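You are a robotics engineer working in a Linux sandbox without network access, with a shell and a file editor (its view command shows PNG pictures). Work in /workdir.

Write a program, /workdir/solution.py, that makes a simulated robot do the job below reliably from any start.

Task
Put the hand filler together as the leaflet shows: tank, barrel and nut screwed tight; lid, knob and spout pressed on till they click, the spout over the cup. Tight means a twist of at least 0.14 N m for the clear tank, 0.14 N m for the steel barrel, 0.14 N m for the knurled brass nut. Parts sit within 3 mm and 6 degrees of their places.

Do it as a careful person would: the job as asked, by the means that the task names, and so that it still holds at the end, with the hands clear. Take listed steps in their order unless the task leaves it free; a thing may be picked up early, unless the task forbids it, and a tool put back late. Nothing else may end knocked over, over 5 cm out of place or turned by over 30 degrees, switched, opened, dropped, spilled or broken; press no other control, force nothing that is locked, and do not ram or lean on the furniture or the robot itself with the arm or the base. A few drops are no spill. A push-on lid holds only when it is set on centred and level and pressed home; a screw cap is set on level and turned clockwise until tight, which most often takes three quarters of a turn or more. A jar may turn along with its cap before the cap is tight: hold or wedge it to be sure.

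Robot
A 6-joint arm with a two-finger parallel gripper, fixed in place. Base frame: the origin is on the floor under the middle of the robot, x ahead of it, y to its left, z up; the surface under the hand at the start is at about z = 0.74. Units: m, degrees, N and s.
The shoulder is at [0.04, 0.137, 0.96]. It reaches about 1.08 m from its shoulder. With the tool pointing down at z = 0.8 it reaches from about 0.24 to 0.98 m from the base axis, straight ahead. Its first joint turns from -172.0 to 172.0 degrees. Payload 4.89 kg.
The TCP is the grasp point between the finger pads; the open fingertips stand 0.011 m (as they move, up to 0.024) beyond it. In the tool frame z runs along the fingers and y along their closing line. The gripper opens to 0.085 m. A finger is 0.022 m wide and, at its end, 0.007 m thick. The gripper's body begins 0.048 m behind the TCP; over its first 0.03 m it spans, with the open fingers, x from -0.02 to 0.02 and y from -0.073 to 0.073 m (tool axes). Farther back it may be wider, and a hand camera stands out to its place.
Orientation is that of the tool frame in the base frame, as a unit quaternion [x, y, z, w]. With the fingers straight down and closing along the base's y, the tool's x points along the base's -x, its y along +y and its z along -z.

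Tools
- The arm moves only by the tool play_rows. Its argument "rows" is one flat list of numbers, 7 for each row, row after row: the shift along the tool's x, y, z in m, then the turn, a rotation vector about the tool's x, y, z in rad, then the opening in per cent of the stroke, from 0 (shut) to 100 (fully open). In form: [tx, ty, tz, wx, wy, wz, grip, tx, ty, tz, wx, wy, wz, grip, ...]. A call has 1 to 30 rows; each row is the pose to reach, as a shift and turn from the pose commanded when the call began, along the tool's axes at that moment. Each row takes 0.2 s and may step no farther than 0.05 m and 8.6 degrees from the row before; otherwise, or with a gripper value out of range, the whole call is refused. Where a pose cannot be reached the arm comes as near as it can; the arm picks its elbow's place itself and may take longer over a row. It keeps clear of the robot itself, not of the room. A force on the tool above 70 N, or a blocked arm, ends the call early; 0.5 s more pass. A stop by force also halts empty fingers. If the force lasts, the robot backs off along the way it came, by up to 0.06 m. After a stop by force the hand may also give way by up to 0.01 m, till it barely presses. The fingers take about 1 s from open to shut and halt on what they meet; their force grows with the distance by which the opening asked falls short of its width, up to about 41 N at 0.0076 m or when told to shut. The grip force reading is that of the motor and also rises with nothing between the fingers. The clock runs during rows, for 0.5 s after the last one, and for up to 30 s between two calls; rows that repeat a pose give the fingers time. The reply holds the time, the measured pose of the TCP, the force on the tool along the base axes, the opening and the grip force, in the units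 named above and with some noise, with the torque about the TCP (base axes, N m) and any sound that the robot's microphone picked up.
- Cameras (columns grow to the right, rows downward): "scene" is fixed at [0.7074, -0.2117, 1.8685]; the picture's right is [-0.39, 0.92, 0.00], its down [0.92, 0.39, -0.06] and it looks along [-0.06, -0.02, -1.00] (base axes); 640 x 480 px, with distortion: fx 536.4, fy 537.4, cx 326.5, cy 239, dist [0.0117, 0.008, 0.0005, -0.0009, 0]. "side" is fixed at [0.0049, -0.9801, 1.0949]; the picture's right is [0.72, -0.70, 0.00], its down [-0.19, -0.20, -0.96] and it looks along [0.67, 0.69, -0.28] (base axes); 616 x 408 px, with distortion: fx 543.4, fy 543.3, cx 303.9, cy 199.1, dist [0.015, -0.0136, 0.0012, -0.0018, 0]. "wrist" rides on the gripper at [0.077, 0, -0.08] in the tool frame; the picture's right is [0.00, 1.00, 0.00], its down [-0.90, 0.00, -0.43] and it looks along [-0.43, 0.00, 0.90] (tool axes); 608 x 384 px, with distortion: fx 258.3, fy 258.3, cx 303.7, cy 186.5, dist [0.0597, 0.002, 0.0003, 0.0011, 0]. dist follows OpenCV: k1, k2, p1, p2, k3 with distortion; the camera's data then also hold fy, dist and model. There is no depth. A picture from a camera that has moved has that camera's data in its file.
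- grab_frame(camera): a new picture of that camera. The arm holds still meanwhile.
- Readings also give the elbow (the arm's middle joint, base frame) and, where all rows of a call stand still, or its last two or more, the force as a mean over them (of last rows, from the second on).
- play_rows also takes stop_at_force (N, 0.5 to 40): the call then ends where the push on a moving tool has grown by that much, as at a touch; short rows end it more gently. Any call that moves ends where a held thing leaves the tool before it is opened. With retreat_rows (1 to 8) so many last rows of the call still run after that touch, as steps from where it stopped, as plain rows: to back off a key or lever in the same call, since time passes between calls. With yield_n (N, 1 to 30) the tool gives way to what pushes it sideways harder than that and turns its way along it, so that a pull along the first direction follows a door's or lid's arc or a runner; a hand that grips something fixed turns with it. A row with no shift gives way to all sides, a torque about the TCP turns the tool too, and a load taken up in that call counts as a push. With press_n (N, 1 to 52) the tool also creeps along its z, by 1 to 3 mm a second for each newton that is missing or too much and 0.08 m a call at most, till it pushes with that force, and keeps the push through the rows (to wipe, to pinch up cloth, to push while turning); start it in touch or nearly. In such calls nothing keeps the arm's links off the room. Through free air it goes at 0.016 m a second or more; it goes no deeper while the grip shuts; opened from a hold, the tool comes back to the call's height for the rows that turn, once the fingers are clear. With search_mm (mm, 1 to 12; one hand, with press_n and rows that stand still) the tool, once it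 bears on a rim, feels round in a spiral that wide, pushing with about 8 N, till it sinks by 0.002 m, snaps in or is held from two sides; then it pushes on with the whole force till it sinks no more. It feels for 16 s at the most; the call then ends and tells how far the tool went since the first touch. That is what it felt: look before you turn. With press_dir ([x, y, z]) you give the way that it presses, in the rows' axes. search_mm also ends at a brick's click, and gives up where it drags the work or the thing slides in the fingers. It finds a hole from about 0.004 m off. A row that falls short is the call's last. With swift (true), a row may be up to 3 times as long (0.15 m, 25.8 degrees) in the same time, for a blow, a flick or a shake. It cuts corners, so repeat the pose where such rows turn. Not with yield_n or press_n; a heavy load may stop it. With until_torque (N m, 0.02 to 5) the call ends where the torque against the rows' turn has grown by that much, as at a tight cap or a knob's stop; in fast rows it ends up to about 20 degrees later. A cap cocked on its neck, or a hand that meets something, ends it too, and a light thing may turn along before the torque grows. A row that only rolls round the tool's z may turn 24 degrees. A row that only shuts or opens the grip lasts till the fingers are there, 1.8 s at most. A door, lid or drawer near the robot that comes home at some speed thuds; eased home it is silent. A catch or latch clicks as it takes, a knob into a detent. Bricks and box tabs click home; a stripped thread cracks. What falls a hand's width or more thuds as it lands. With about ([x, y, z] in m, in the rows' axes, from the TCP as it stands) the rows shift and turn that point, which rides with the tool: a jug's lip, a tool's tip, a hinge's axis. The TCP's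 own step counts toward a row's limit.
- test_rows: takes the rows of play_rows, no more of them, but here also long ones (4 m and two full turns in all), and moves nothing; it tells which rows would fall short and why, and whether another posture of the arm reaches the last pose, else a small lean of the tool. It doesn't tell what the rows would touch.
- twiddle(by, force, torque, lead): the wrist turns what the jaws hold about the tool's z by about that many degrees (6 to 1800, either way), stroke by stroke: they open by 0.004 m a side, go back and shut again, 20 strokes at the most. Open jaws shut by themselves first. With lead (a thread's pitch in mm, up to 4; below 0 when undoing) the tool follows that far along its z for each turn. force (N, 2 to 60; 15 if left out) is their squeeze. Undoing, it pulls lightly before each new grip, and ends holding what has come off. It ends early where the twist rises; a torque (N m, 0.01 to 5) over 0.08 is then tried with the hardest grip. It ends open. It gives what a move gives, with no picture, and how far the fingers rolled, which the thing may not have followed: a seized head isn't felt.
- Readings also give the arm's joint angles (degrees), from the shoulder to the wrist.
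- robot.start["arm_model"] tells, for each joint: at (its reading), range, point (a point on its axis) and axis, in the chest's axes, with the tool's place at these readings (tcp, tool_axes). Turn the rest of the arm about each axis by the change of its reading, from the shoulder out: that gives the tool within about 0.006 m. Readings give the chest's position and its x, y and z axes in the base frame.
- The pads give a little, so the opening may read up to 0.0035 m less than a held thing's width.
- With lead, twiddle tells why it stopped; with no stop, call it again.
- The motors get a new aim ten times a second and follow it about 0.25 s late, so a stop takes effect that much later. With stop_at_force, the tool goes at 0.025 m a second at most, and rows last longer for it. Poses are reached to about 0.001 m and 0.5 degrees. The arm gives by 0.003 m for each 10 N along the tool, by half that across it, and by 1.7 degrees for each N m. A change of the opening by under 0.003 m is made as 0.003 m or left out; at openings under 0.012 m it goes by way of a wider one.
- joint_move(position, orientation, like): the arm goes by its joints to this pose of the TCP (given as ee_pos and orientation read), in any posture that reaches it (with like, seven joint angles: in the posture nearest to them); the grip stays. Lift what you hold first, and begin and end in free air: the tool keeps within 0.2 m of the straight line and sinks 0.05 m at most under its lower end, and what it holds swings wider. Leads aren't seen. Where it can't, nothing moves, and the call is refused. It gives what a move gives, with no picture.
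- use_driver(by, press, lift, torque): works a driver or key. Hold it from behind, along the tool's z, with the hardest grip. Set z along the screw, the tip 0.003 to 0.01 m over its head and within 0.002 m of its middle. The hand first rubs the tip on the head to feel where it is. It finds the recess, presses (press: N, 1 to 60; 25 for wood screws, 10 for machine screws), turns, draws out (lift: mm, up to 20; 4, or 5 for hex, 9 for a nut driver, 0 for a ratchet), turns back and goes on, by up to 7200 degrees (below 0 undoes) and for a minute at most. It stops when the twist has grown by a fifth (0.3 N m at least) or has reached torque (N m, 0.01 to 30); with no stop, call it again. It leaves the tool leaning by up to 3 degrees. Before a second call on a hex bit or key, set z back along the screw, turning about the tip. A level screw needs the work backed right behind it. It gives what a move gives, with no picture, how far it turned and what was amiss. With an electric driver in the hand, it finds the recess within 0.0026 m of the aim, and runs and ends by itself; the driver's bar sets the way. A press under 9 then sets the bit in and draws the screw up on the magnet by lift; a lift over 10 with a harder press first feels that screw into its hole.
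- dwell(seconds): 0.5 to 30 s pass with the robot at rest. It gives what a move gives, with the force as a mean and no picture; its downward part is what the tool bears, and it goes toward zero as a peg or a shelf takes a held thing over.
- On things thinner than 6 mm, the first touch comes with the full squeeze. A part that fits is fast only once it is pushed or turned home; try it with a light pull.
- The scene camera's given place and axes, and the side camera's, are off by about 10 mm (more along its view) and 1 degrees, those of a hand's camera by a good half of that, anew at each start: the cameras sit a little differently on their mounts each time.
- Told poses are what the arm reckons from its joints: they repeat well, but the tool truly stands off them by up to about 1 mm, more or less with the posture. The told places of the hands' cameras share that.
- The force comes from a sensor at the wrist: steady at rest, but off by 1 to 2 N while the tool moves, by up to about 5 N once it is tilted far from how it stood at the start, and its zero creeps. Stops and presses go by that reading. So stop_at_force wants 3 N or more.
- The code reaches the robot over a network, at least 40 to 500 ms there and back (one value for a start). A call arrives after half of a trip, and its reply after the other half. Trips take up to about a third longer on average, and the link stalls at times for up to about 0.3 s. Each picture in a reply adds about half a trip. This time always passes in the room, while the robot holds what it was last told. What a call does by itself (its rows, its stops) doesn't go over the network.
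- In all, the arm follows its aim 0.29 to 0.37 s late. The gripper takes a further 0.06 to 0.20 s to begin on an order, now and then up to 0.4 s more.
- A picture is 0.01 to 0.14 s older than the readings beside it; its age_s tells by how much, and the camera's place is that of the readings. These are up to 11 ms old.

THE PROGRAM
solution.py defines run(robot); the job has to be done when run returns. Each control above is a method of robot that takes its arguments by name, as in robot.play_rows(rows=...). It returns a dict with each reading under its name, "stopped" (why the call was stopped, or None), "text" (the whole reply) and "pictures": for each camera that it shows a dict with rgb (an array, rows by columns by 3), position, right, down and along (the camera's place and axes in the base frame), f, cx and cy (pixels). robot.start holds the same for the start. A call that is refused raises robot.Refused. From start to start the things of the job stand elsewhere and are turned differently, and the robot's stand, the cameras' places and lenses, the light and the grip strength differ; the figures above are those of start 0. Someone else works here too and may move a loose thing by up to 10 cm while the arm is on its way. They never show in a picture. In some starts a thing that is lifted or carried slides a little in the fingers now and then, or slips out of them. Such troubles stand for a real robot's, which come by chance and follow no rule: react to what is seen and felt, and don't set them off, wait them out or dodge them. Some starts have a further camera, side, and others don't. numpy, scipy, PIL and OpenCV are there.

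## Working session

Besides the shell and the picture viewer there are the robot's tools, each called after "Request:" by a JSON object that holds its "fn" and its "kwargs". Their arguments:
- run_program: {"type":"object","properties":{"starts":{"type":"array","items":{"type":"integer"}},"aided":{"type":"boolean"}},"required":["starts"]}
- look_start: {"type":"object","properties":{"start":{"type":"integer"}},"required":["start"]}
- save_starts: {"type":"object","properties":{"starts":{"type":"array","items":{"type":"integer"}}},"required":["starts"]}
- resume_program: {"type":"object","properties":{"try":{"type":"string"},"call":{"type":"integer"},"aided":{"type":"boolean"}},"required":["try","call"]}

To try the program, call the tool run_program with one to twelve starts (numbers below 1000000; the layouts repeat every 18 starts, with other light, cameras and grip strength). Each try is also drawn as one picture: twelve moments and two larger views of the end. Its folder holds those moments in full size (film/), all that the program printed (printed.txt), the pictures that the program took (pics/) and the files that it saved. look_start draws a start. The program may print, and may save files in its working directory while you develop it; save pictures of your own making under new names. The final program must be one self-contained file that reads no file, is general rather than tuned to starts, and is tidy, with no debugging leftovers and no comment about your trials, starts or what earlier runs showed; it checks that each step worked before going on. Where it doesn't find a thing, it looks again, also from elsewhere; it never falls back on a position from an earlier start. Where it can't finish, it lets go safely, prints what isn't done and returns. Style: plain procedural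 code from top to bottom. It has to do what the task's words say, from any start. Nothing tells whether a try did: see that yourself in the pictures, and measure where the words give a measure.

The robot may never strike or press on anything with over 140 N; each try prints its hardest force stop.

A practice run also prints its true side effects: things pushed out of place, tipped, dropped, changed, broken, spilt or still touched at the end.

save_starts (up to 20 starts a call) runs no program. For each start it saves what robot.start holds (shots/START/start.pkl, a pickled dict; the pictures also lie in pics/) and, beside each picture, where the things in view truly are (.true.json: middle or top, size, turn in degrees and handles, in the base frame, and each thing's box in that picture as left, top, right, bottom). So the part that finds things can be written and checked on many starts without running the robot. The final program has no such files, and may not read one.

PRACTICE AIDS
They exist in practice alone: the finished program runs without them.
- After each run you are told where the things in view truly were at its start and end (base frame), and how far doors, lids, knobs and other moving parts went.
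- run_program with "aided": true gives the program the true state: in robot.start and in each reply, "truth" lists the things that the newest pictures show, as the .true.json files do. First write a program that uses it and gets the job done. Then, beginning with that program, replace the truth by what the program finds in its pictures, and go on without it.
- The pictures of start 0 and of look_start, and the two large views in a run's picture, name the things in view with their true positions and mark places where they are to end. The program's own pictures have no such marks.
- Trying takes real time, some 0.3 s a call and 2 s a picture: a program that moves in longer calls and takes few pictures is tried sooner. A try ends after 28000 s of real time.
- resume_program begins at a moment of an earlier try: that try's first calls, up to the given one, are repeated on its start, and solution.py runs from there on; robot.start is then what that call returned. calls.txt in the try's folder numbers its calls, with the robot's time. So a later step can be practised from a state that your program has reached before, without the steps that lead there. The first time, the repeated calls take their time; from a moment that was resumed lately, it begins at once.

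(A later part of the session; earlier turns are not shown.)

View /workdir/v/a.png

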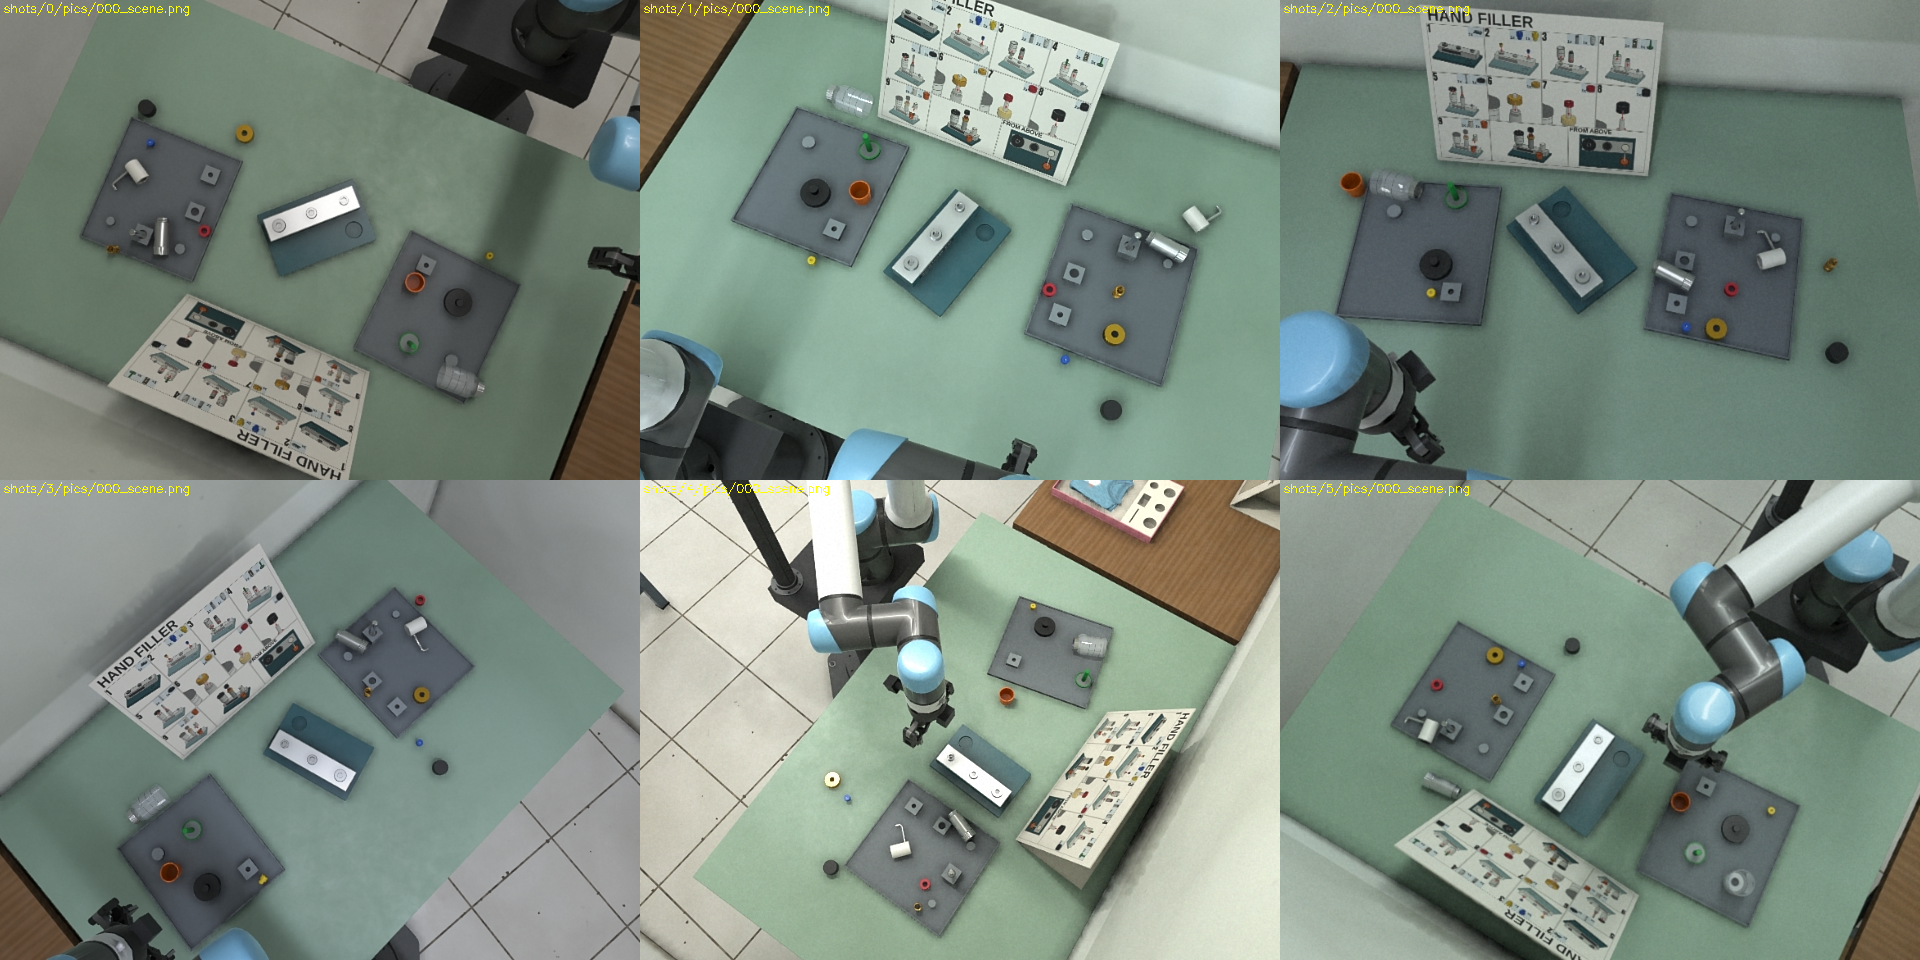

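View /workdir/v/b.png

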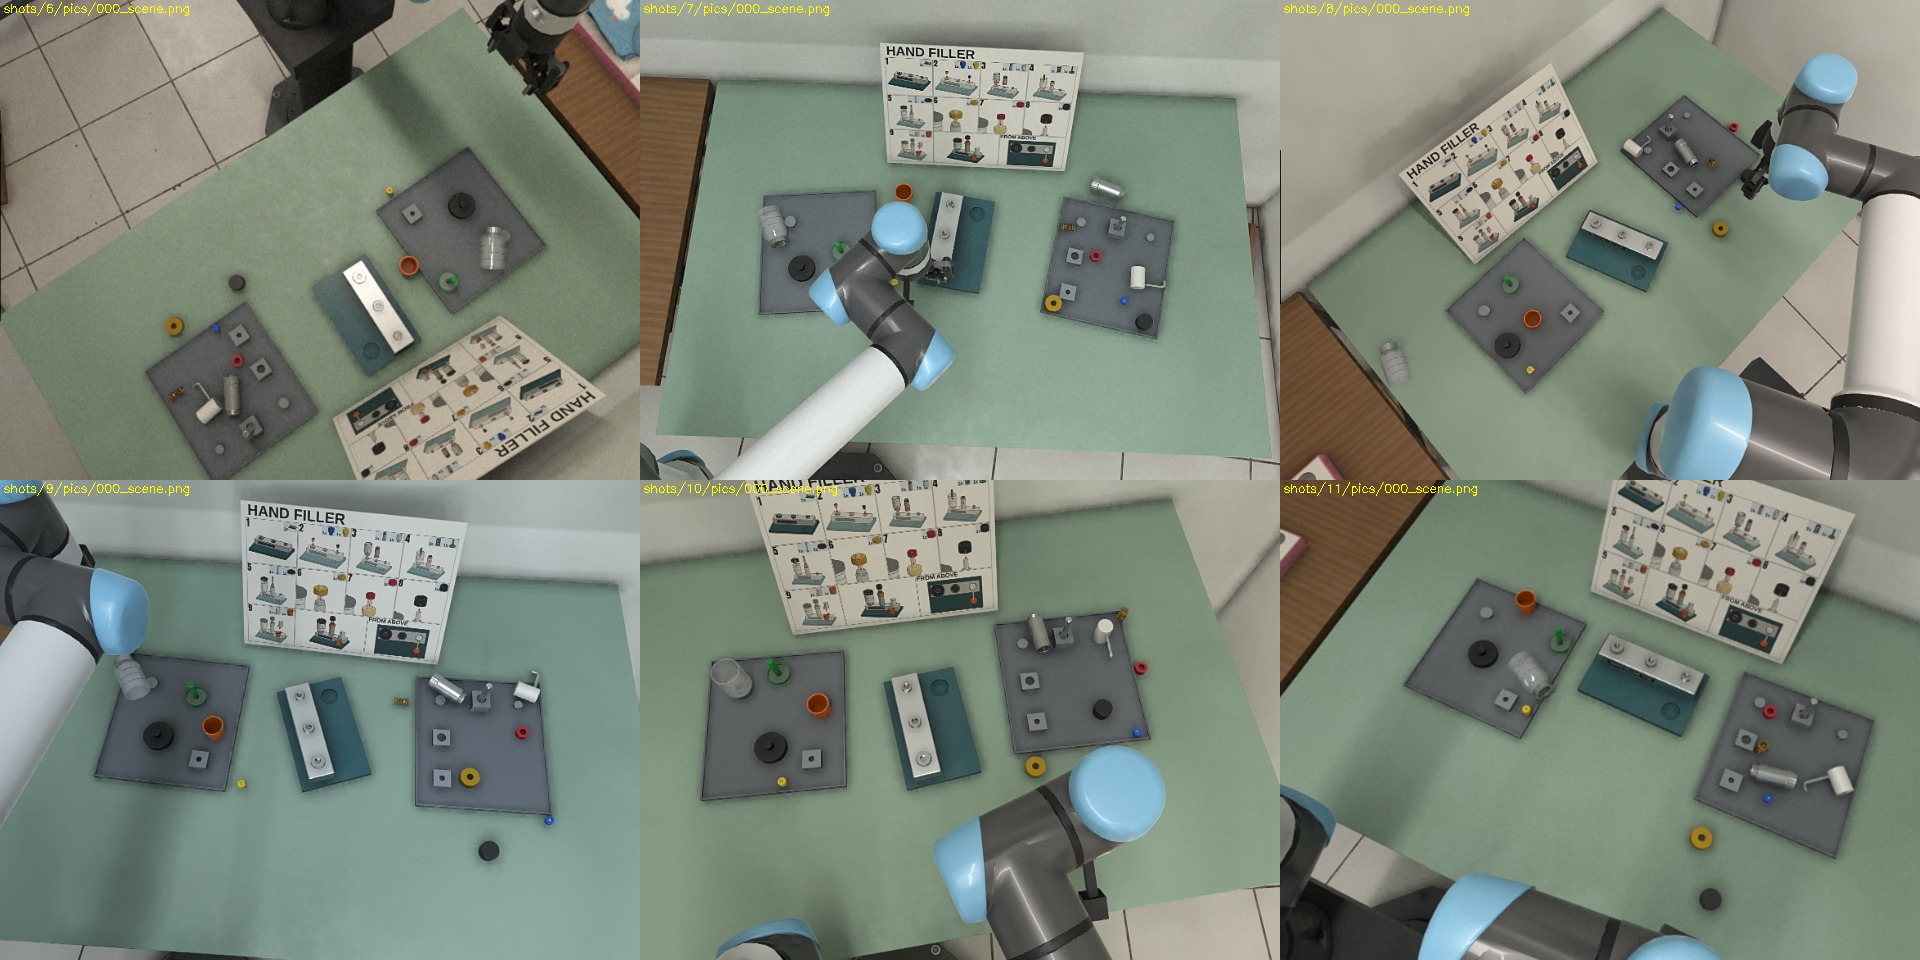

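View /workdir/v/c.png

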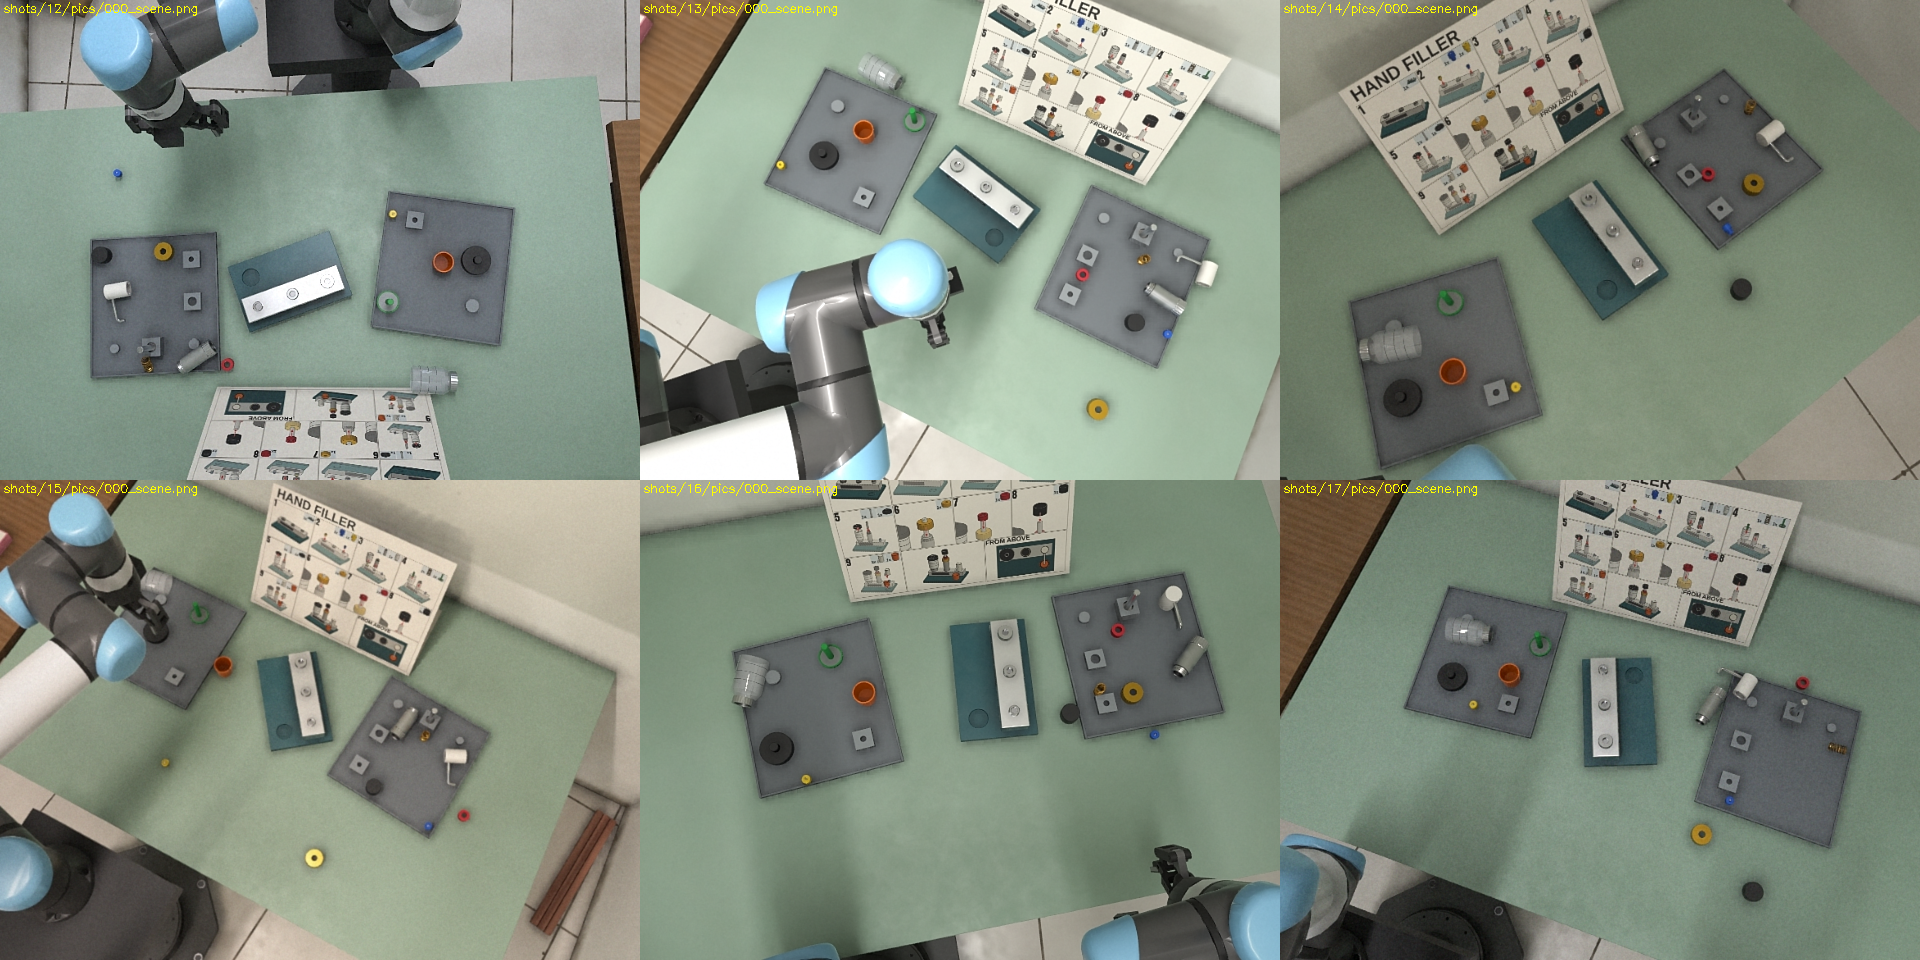

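```bash
cd /workdir; python3 - <<'E'
import json,glob,collections
T=collections.defaultdict(dict)
for s in range(18):
    for f in glob.glob(f'shots/{s}/pics/*.true.json'):
        for t in json.load(open(f))['things']:
            T[t['name']][s]=t
for n in T:
    print(n)
    for s in sorted(T[n]):
        t=T[n][s]
        print('  ',s,t['centre'],t['size'] if s==min(T[n]) else '',t['yaw'],t['tilt'],t['foot_top_z'],{k:v for k,v in t.items() if k not in('name','centre','size','yaw','tilt','foot_top_z','box')} or '')
E
```

```text
filler foot
   0 [0.623, -0.283, 0.766] [0.22, 0.14, 0.052] 134.0 0 [0.74, 0.792] 
   1 [0.305, 0.541, 0.766]  73.0 0 [0.74, 0.792] 
   2 [0.633, 0.504, 0.766]  88.0 0 [0.74, 0.792] 
   3 [0.384, 0.563, 0.766]  107.0 0 [0.74, 0.792] 
   4 [0.642, -0.316, 0.766]  175.0 0 [0.74, 0.792] 
   5 [0.658, -0.262, 0.766]  174.0 0 [0.74, 0.792] 
   6 [0.346, 0.666, 0.766]  88.0 0 [0.74, 0.792] 
   7 [0.699, -0.339, 0.766]  -8.0 0 [0.74, 0.792] 
   8 [0.575, -0.184, 0.766]  -159.0 0 [0.74, 0.792] 
   9 [0.632, -0.306, 0.766]  19.0 0 [0.74, 0.792] 
   10 [0.584, -0.194, 0.766]  5.0 0 [0.74, 0.792] 
   11 [0.734, -0.309, 0.766]  -92.0 0 [0.74, 0.792] 
   12 [0.603, -0.198, 0.766]  -73.0 0 [0.74, 0.792] 
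   13 [0.697, 0.271, 0.766]  -58.0 0 [0.74, 0.792] 
   14 [0.726, -0.274, 0.766]  179.0 0 [0.74, 0.792] 
   15 [0.636, -0.224, 0.766]  -143.0 0 [0.74, 0.792] 
   16 [0.404, 0.584, 0.766]  -95.0 0 [0.74, 0.792] 
   17 [0.664, -0.302, 0.766]  21.0 0 [0.74, 0.792] 
yellow valve
   0 [0.535, 0.077, 0.749] [0.015, 0.015, 0.019] 102.0 0 [0.74, 0.759] 
   1 [0.073, 0.425, 0.749]  112.0 0 [0.74, 0.759] 
   2 [0.385, 0.594, 0.755]  83.0 0 [0.746, 0.765] 
   3 [0.098, 0.443, 0.753]  -80.0 90 [0.745, 0.762] 
   4 [0.513, 0.159, 0.755]  27.0 0 [0.746, 0.765] 
   5 [0.531, 0.112, 0.755]  153.0 0 [0.746, 0.765] 
   6 [0.145, 0.476, 0.749]  75.0 0 [0.74, 0.759] 
   7 [0.597, -0.205, 0.749]  112.0 0 [0.74, 0.759] 
   8 [0.506, 0.164, 0.755]  -125.0 0 [0.746, 0.765] 
   9 [0.51, -0.158, 0.749]  93.0 0 [0.74, 0.759] 
   10 [0.516, 0.084, 0.755]  -40.0 0 [0.746, 0.765] 
   11 [0.583, -0.132, 0.755]  -56.0 0 [0.746, 0.765] 
   12 [0.481, 0.019, 0.755]  178.0 0 [0.746, 0.765] 
   13 [0.349, 0.47, 0.755]  -43.0 0 [0.746, 0.765] 
   14 [0.608, -0.025, 0.755]  173.0 0 [0.746, 0.765] 
   15 [0.374, -0.045, 0.749]  -129.0 0 [0.74, 0.759] 
   16 [0.047, 0.463, 0.755]  154.0 0 [0.746, 0.765] 
   17 [0.577, -0.032, 0.755]  159.0 0 [0.746, 0.765] 
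blue valve
   0 [0.597, -0.68, 0.755] [0.015, 0.015, 0.019] 59.0 0 [0.746, 0.765] 
   1 [0.579, 0.424, 0.749]  87.0 0 [0.74, 0.759] 
   2 [0.684, 0.25, 0.755]  -10.0 0 [0.746, 0.765] 
   3 [0.565, 0.413, 0.749]  75.0 0 [0.74, 0.759] 
   4 [0.406, -0.559, 0.749]  -69.0 0 [0.74, 0.759] 
   5 [0.513, -0.52, 0.755]  31.0 0 [0.746, 0.765] 
   6 [0.627, 0.507, 0.755]  104.0 0 [0.746, 0.765] 
   7 [0.574, -0.712, 0.755]  72.0 0 [0.746, 0.765] 
   8 [0.545, -0.379, 0.749]  -27.0 0 [0.74, 0.759] 
   9 [0.479, -0.746, 0.749]  137.0 0 [0.74, 0.759] 
   10 [0.507, -0.572, 0.755]  -2.0 0 [0.746, 0.765] 
   11 [0.61, -0.599, 0.755]  -82.0 0 [0.746, 0.765] 
   12 [0.359, -0.545, 0.749]  17.0 0 [0.74, 0.759] 
   13 [0.957, -0.094, 0.755]  -132.0 0 [0.746, 0.765] 
   14 [0.617, -0.478, 0.753]  89.0 90 [0.743, 0.764] 
   15 [0.512, -0.614, 0.755]  156.0 0 [0.746, 0.765] 
   16 [0.667, 0.426, 0.749]  -39.0 0 [0.74, 0.759] 
   17 [0.563, -0.555, 0.755]  37.0 0 [0.746, 0.765] 
green strainer
   0 [0.771, -0.008, 0.776] [0.045, 0.045, 0.06] -118.0 0 [0.746, 0.805] 
   1 [0.073, 0.684, 0.776]  -42.0 0 [0.746, 0.805] 
   2 [0.532, 0.727, 0.776]  121.0 0 [0.746, 0.805] 
   3 [0.055, 0.633, 0.776]  -67.0 0 [0.746, 0.805] 
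   4 [0.741, 0.045, 0.776]  -49.0 0 [0.746, 0.805] 
   5 [0.688, 0.013, 0.776]  -67.0 0 [0.746, 0.805] 
   6 [0.159, 0.713, 0.776]  -154.0 0 [0.746, 0.805] 
   7 [0.666, -0.078, 0.776]  -133.0 0 [0.746, 0.805] 
   8 [0.693, 0.066, 0.776]  148.0 0 [0.746, 0.805] 
   9 [0.692, -0.04, 0.776]  60.0 0 [0.746, 0.805] 
   10 [0.739, 0.085, 0.776]  16.0 0 [0.746, 0.805] 
   11 [0.744, -0.121, 0.776]  22.0 0 [0.746, 0.805] 
   12 [0.656, -0.002, 0.776]  -146.0 0 [0.746, 0.805] 
   13 [0.633, 0.477, 0.776]  -21.0 0 [0.746, 0.805] 
   14 [0.792, -0.012, 0.776]  -67.0 0 [0.746, 0.805] 
   15 [0.72, 0.077, 0.776]  100.0 0 [0.746, 0.805] 
   16 [0.119, 0.682, 0.776]  96.0 0 [0.746, 0.805] 
   17 [0.741, -0.106, 0.776]  -128.0 0 [0.746, 0.805] 
brass spring
   0 [0.835, -0.657, 0.765] [0.017, 0.017, 0.03] 125.0 0 [0.75, 0.78] 
   1 [0.632, 0.577, 0.761]  -126.0 0 [0.746, 0.776] 
   2 [0.968, 0.16, 0.755]  19.0 0 [0.74, 0.77] 
   3 [0.562, 0.581, 0.761]  -114.0 0 [0.746, 0.776] 
   4 [0.699, -0.673, 0.761]  -122.0 0 [0.746, 0.776] 
   5 [0.612, -0.526, 0.761]  -70.0 0 [0.746, 0.776] 
   6 [0.77, 0.573, 0.754]  91.0 90 [0.743, 0.766] 
   7 [0.741, -0.589, 0.755]  -3.0 90 [0.745, 0.764] 
   8 [0.569, -0.536, 0.761]  90.0 0 [0.746, 0.776] 
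   9 [0.711, -0.465, 0.748]  -3.0 90 [0.737, 0.76] 
   10 [0.756, -0.61, 0.765]  -58.0 0 [0.75, 0.78] 
   11 [0.696, -0.559, 0.761]  -176.0 0 [0.746, 0.776] 
   12 [0.752, -0.486, 0.762]  -18.0 43 [0.744, 0.78] 
   13 [0.969, 0.054, 0.761]  18.0 0 [0.746, 0.776] 
   14 [0.783, -0.67, 0.761]  -69.0 0 [0.746, 0.776] 
   15 [0.69, -0.525, 0.761]  -23.0 0 [0.746, 0.776] 
   16 [0.588, 0.524, 0.761]  166.0 0 [0.746, 0.776] 
   17 [0.73, -0.724, 0.754]  -178.0 90 [0.744, 0.764] 
piston
   0 [0.782, -0.612, 0.789] [0.018, 0.018, 0.082] -89.0 0 [0.748, 0.83] 
   1 [0.625, 0.668, 0.789]  0.0 0 [0.748, 0.83] 
   2 [0.887, 0.328, 0.789]  -54.0 0 [0.748, 0.83] 
   3 [0.673, 0.677, 0.789]  -2.0 0 [0.748, 0.83] 
   4 [0.724, -0.57, 0.789]  -91.0 0 [0.748, 0.83] 
   5 [0.718, -0.575, 0.789]  -90.0 0 [0.748, 0.83] 
   6 [0.675, 0.718, 0.789]  0.0 0 [0.748, 0.83] 
   7 [0.741, -0.7, 0.789]  -101.0 0 [0.748, 0.83] 
   8 [0.718, -0.525, 0.789]  -90.0 0 [0.748, 0.83] 
   9 [0.718, -0.625, 0.789]  -90.0 0 [0.748, 0.83] 
   10 [0.724, -0.479, 0.789]  -92.0 0 [0.748, 0.83] 
   11 [0.787, -0.607, 0.789]  -89.0 0 [0.748, 0.83] 
   12 [0.718, -0.475, 0.789]  -90.0 0 [0.748, 0.83] 
   13 [0.985, 0.101, 0.789]  -45.0 0 [0.748, 0.83] 
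   14 [0.827, -0.567, 0.789]  -89.0 0 [0.748, 0.83] 
   15 [0.727, -0.519, 0.789]  -95.0 0 [0.748, 0.83] 
   16 [0.675, 0.668, 0.789]  0.0 0 [0.748, 0.83] 
   17 [0.768, -0.625, 0.789]  -90.0 0 [0.748, 0.83] 
red stop ring
   0 [0.724, -0.499, 0.752] [0.024, 0.024, 0.012] 24.0 0 [0.746, 0.758] 
   1 [0.512, 0.536, 0.752]  88.0 0 [0.746, 0.758] 
   2 [0.796, 0.247, 0.752]  4.0 0 [0.746, 0.758] 
   3 [0.825, 0.659, 0.746]  -35.0 0 [0.74, 0.752] 
   4 [0.683, -0.623, 0.752]  -108.0 0 [0.746, 0.758] 
   5 [0.647, -0.661, 0.752]  -11.0 0 [0.746, 0.758] 
   6 [0.627, 0.59, 0.752]  -42.0 0 [0.746, 0.758] 
   7 [0.675, -0.652, 0.752]  9.0 0 [0.746, 0.758] 
   8 [0.603, -0.672, 0.746]  82.0 0 [0.74, 0.752] 
   9 [0.656, -0.708, 0.752]  128.0 0 [0.746, 0.758] 
   10 [0.64, -0.62, 0.746]  -48.0 0 [0.74, 0.752] 
   11 [0.774, -0.55, 0.752]  -177.0 0 [0.746, 0.758] 
   12 [0.762, -0.33, 0.746]  -112.0 0 [0.74, 0.752] 
   13 [0.846, 0.065, 0.752]  109.0 0 [0.746, 0.758] 
   14 [0.722, -0.518, 0.752]  178.0 0 [0.746, 0.758] 
   15 [0.571, -0.673, 0.746]  93.0 0 [0.74, 0.752] 
   16 [0.65, 0.63, 0.752]  -71.0 0 [0.746, 0.758] 
   17 [0.842, -0.632, 0.746]  88.0 0 [0.74, 0.752] 
orange drip cup
   0 [0.65, -0.051, 0.764] [0.04, 0.04, 0.036] -21.0 0 [0.746, 0.782] 
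   1 [0.104, 0.582, 0.764]  -122.0 0 [0.746, 0.782] 
   2 [0.399, 0.873, 0.758]  135.0 0 [0.74, 0.776] 
   3 [-0.031, 0.594, 0.764]  -97.0 0 [0.746, 0.782] 
   4 [0.594, -0.114, 0.758]  173.0 0 [0.74, 0.776] 
   5 [0.612, -0.066, 0.764]  144.0 0 [0.746, 0.782] 
   6 [0.213, 0.636, 0.758]  -67.0 0 [0.74, 0.776] 
   7 [0.805, -0.212, 0.758]  -2.0 0 [0.74, 0.776] 
   8 [0.584, 0.084, 0.764]  157.0 0 [0.746, 0.782] 
   9 [0.618, -0.091, 0.764]  25.0 0 [0.746, 0.782] 
   10 [0.649, 0.008, 0.764]  -126.0 0 [0.746, 0.782] 
   11 [0.792, -0.022, 0.764]  87.0 0 [0.746, 0.782] 
   12 [0.585, 0.11, 0.764]  -77.0 0 [0.746, 0.782] 
   13 [0.529, 0.479, 0.764]  108.0 0 [0.746, 0.782] 
   14 [0.683, 0.041, 0.764]  -119.0 0 [0.746, 0.782] 
   15 [0.628, -0.046, 0.758]  -179.0 0 [0.74, 0.776] 
   16 [0.172, 0.593, 0.764]  79.0 0 [0.746, 0.782] 
   17 [0.655, -0.079, 0.764]  -178.0 0 [0.746, 0.782] 
clear tank
   0 [0.801, 0.115, 0.772] [0.052, 0.052, 0.085] 137.0 90 [0.746, 0.798] 
   1 [-0.011, 0.768, 0.766]  -92.0 90 [0.74, 0.792] 
   2 [0.46, 0.81, 0.772]  33.0 90 [0.745, 0.799] 
   3 [0.022, 0.741, 0.766]  -99.0 90 [0.74, 0.792] 
   4 [0.705, 0.131, 0.772]  -133.0 90 [0.746, 0.798] 
   5 [0.701, 0.111, 0.788]  -87.0 0 [0.746, 0.831] 
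   6 [0.044, 0.709, 0.772]  -92.0 90 [0.746, 0.798] 
   7 [0.709, 0.074, 0.772]  -106.0 90 [0.746, 0.798] 
   8 [0.732, 0.372, 0.766]  -107.0 90 [0.73, 0.802] 
   9 [0.72, 0.097, 0.772]  -56.0 90 [0.745, 0.799] 
   10 [0.715, 0.156, 0.788]  -94.0 0 [0.746, 0.831] 
   11 [0.646, -0.112, 0.772]  -113.0 90 [0.746, 0.798] 
   12 [0.812, 0.074, 0.765]  -6.0 90 [0.733, 0.797] 
   13 [0.6, 0.592, 0.766]  39.0 90 [0.74, 0.792] 
   14 [0.779, 0.101, 0.772]  66.0 90 [0.746, 0.798] 
   15 [0.737, 0.215, 0.773]  -85.0 91 [0.746, 0.799] 
   16 [-0.029, 0.654, 0.772]  -21.0 90 [0.746, 0.798] 
   17 [0.713, 0.031, 0.772]  -113.0 90 [0.746, 0.798] 
black tank lid
   0 [0.652, 0.054, 0.759] [0.059, 0.059, 0.026] -176.0 0 [0.746, 0.772] 
   1 [0.015, 0.555, 0.759]  74.0 0 [0.746, 0.772] 
   2 [0.423, 0.638, 0.759]  139.0 0 [0.746, 0.772] 
   3 [-0.001, 0.516, 0.759]  41.0 0 [0.746, 0.772] 
   4 [0.572, 0.127, 0.759]  -78.0 0 [0.746, 0.772] 
   5 [0.602, 0.064, 0.759]  -72.0 0 [0.746, 0.772] 
   6 [0.034, 0.596, 0.759]  -23.0 0 [0.746, 0.772] 
   7 [0.622, 0.005, 0.759]  42.0 0 [0.746, 0.772] 
   8 [0.586, 0.165, 0.759]  -67.0 0 [0.746, 0.772] 
   9 [0.6, 0.021, 0.759]  -5.0 0 [0.746, 0.772] 
   10 [0.588, 0.105, 0.759]  -62.0 0 [0.746, 0.772] 
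   11 [0.657, 0.006, 0.759]  44.0 0 [0.746, 0.772] 
   12 [0.584, 0.18, 0.759]  -102.0 0 [0.746, 0.772] 
   13 [0.435, 0.465, 0.759]  140.0 0 [0.746, 0.772] 
   14 [0.701, 0.129, 0.759]  138.0 0 [0.746, 0.772] 
   15 [0.635, 0.143, 0.759]  18.0 0 [0.746, 0.772] 
   16 [0.001, 0.529, 0.759]  67.0 0 [0.746, 0.772] 
   17 [0.62, 0.033, 0.759]  12.0 0 [0.746, 0.772] 
steel barrel
   0 [0.77, -0.575, 0.762] [0.033, 0.033, 0.077] -69.0 91 [0.738, 0.786] 
   1 [0.691, 0.696, 0.762]  169.0 91 [0.745, 0.779] 
   2 [0.733, 0.335, 0.763]  -156.0 89 [0.743, 0.783] 
   3 [0.623, 0.698, 0.763]  -73.0 89 [0.746, 0.78] 
   4 [0.68, -0.462, 0.762]  160.0 91 [0.745, 0.779] 
   5 [0.831, -0.527, 0.756]  3.0 91 [0.734, 0.778] 
   6 [0.673, 0.641, 0.762]  -27.0 91 [0.738, 0.786] 
   7 [0.84, -0.683, 0.756]  -110.0 91 [0.739, 0.773] 
   8 [0.634, -0.507, 0.762]  165.0 91 [0.745, 0.779] 
   9 [0.739, -0.558, 0.762]  -123.0 91 [0.745, 0.779] 
   10 [0.741, -0.434, 0.763]  -176.0 89 [0.746, 0.78] 
   11 [0.653, -0.593, 0.762]  99.0 91 [0.745, 0.779] 
   12 [0.743, -0.388, 0.761]  -145.0 91 [0.741, 0.782] 
   13 [0.976, -0.028, 0.762]  125.0 91 [0.745, 0.779] 
   14 [0.832, -0.455, 0.762]  82.0 91 [0.738, 0.786] 
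   15 [0.696, -0.472, 0.762]  -9.0 91 [0.745, 0.779] 
   16 [0.762, 0.551, 0.762]  -138.0 91 [0.745, 0.779] 
   17 [0.73, -0.469, 0.755]  80.0 91 [0.735, 0.776] 
knurled brass nut
   0 [0.498, -0.506, 0.748] [0.038, 0.038, 0.016] 86.0 0 [0.74, 0.756] 
   1 [0.648, 0.499, 0.754]  135.0 0 [0.746, 0.762] 
   2 [0.722, 0.213, 0.754]  -156.0 0 [0.746, 0.762] 
   3 [0.65, 0.488, 0.754]  113.0 0 [0.746, 0.762] 
   4 [0.345, -0.542, 0.748]  140.0 0 [0.74, 0.756] 
   5 [0.525, -0.583, 0.754]  83.0 0 [0.746, 0.762] 
   6 [0.7, 0.45, 0.748]  24.0 0 [0.74, 0.756] 
   7 [0.562, -0.556, 0.755]  120.0 1 [0.746, 0.763] 
   8 [0.429, -0.41, 0.748]  -38.0 0 [0.74, 0.756] 
   9 [0.553, -0.598, 0.754]  -63.0 0 [0.746, 0.762] 
   10 [0.474, -0.372, 0.748]  -153.0 0 [0.74, 0.756] 
   11 [0.498, -0.518, 0.748]  17.0 0 [0.74, 0.756] 
   12 [0.529, -0.451, 0.754]  125.0 0 [0.746, 0.762] 
   13 [0.781, -0.181, 0.748]  21.0 0 [0.74, 0.756] 
   14 [0.657, -0.571, 0.754]  -89.0 0 [0.746, 0.762] 
   15 [0.342, -0.429, 0.748]  -9.0 0 [0.74, 0.756] 
   16 [0.646, 0.508, 0.754]  -123.0 0 [0.746, 0.762] 
   17 [0.488, -0.524, 0.748]  -6.0 0 [0.74, 0.756] 
black palm knob
   0 [0.531, -0.721, 0.751] [0.034, 0.034, 0.022] 30.0 0 [0.74, 0.762] 
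   1 [0.681, 0.371, 0.751]  -110.0 0 [0.74, 0.762] 
   2 [0.852, 0.044, 0.751]  21.0 0 [0.74, 0.762] 
   3 [0.558, 0.34, 0.751]  -38.0 0 [0.74, 0.762] 
   4 [0.474, -0.714, 0.751]  42.0 0 [0.74, 0.762] 
   5 [0.418, -0.444, 0.751]  107.0 0 [0.74, 0.762] 
   6 [0.538, 0.45, 0.751]  94.0 0 [0.74, 0.762] 
   7 [0.529, -0.754, 0.757]  -159.0 0 [0.746, 0.768] 
   8 [0.476, -0.577, 0.751]  -92.0 0 [0.74, 0.762] 
   9 [0.415, -0.63, 0.751]  -146.0 0 [0.74, 0.762] 
   10 [0.562, -0.52, 0.757]  113.0 0 [0.746, 0.768] 
   11 [0.41, -0.568, 0.751]  -30.0 0 [0.74, 0.762] 
   12 [0.529, -0.578, 0.757]  162.0 0 [0.746, 0.768] 
   13 [0.907, -0.054, 0.757]  -101.0 0 [0.746, 0.768] 
   14 [0.52, -0.425, 0.751]  -133.0 0 [0.74, 0.762] 
   15 [0.535, -0.473, 0.757]  -69.0 0 [0.746, 0.768] 
   16 [0.528, 0.493, 0.751]  105.0 0 [0.74, 0.762] 
   17 [0.422, -0.639, 0.751]  53.0 0 [0.74, 0.762] 
white spout
   0 [0.687, -0.693, 0.756] [0.03, 0.081, 0.045] -31.0 90 [0.733, 0.778] 
   1 [0.748, 0.795, 0.75]  54.0 90 [0.727, 0.772] 
   2 [0.903, 0.262, 0.756]  65.0 90 [0.733, 0.778] 
   3 [0.755, 0.593, 0.756]  -105.0 90 [0.733, 0.778] 
   4 [0.572, -0.572, 0.756]  137.0 90 [0.733, 0.778] 
   5 [0.748, -0.642, 0.756]  -81.0 90 [0.733, 0.778] 
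   6 [0.731, 0.616, 0.756]  -84.0 90 [0.733, 0.778] 
   7 [0.625, -0.769, 0.758]  -94.0 90 [0.738, 0.778] 
   8 [0.747, -0.442, 0.756]  -87.0 90 [0.733, 0.778] 
   9 [0.768, -0.73, 0.755]  -21.0 90 [0.732, 0.778] 
   10 [0.695, -0.558, 0.768]  -92.0 0 [0.746, 0.791] 
   11 [0.679, -0.686, 0.756]  129.0 90 [0.733, 0.778] 
   12 [0.627, -0.541, 0.756]  7.0 90 [0.733, 0.778] 
   13 [1.058, 0.005, 0.756]  -42.0 90 [0.739, 0.773] 
   14 [0.693, -0.665, 0.756]  -176.0 90 [0.733, 0.778] 
   15 [0.656, -0.613, 0.756]  -155.0 90 [0.733, 0.778] 
   16 [0.755, 0.642, 0.768]  0.0 0 [0.746, 0.791] 
   17 [0.798, -0.499, 0.755]  75.0 90 [0.731, 0.779] 
filler parts board
   0 [0.696, 0.026, 0.749] [0.26, 0.28, 0.018] -93.0 0 [0.74, 0.758] 
   3 [0.026, 0.572, 0.749]  -4.0 0 [0.74, 0.758] 
   5 [0.634, 0.042, 0.749]  -87.0 0 [0.74, 0.758] 
   6 [0.065, 0.633, 0.749]  0.0 0 [0.74, 0.758] 
   7 [0.667, -0.027, 0.749]  -85.0 0 [0.74, 0.758] 
   9 [0.643, -0.003, 0.749]  -93.0 0 [0.74, 0.758] 
   13 [0.492, 0.464, 0.749]  -43.0 0 [0.74, 0.758] 
   14 [0.722, 0.045, 0.749]  -108.0 0 [0.74, 0.758] 
   15 [0.642, 0.113, 0.749]  -90.0 0 [0.74, 0.758] 
filler fittings board
   4 [0.639, -0.568, 0.755] [0.26, 0.28, 0.03] -91.0 0 [0.74, 0.77] 
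   8 [0.633, -0.525, 0.755]  -90.0 0 [0.74, 0.77] 
   10 [0.639, -0.475, 0.755]  -92.0 0 [0.74, 0.77] 
   12 [0.633, -0.475, 0.755]  -90.0 0 [0.74, 0.77] 
hand filler leaflet
   5 [0.909, -0.263, 0.873] [0.42, 0.193, 0.265] -92.0 0 [0.74, 1.005] 
```

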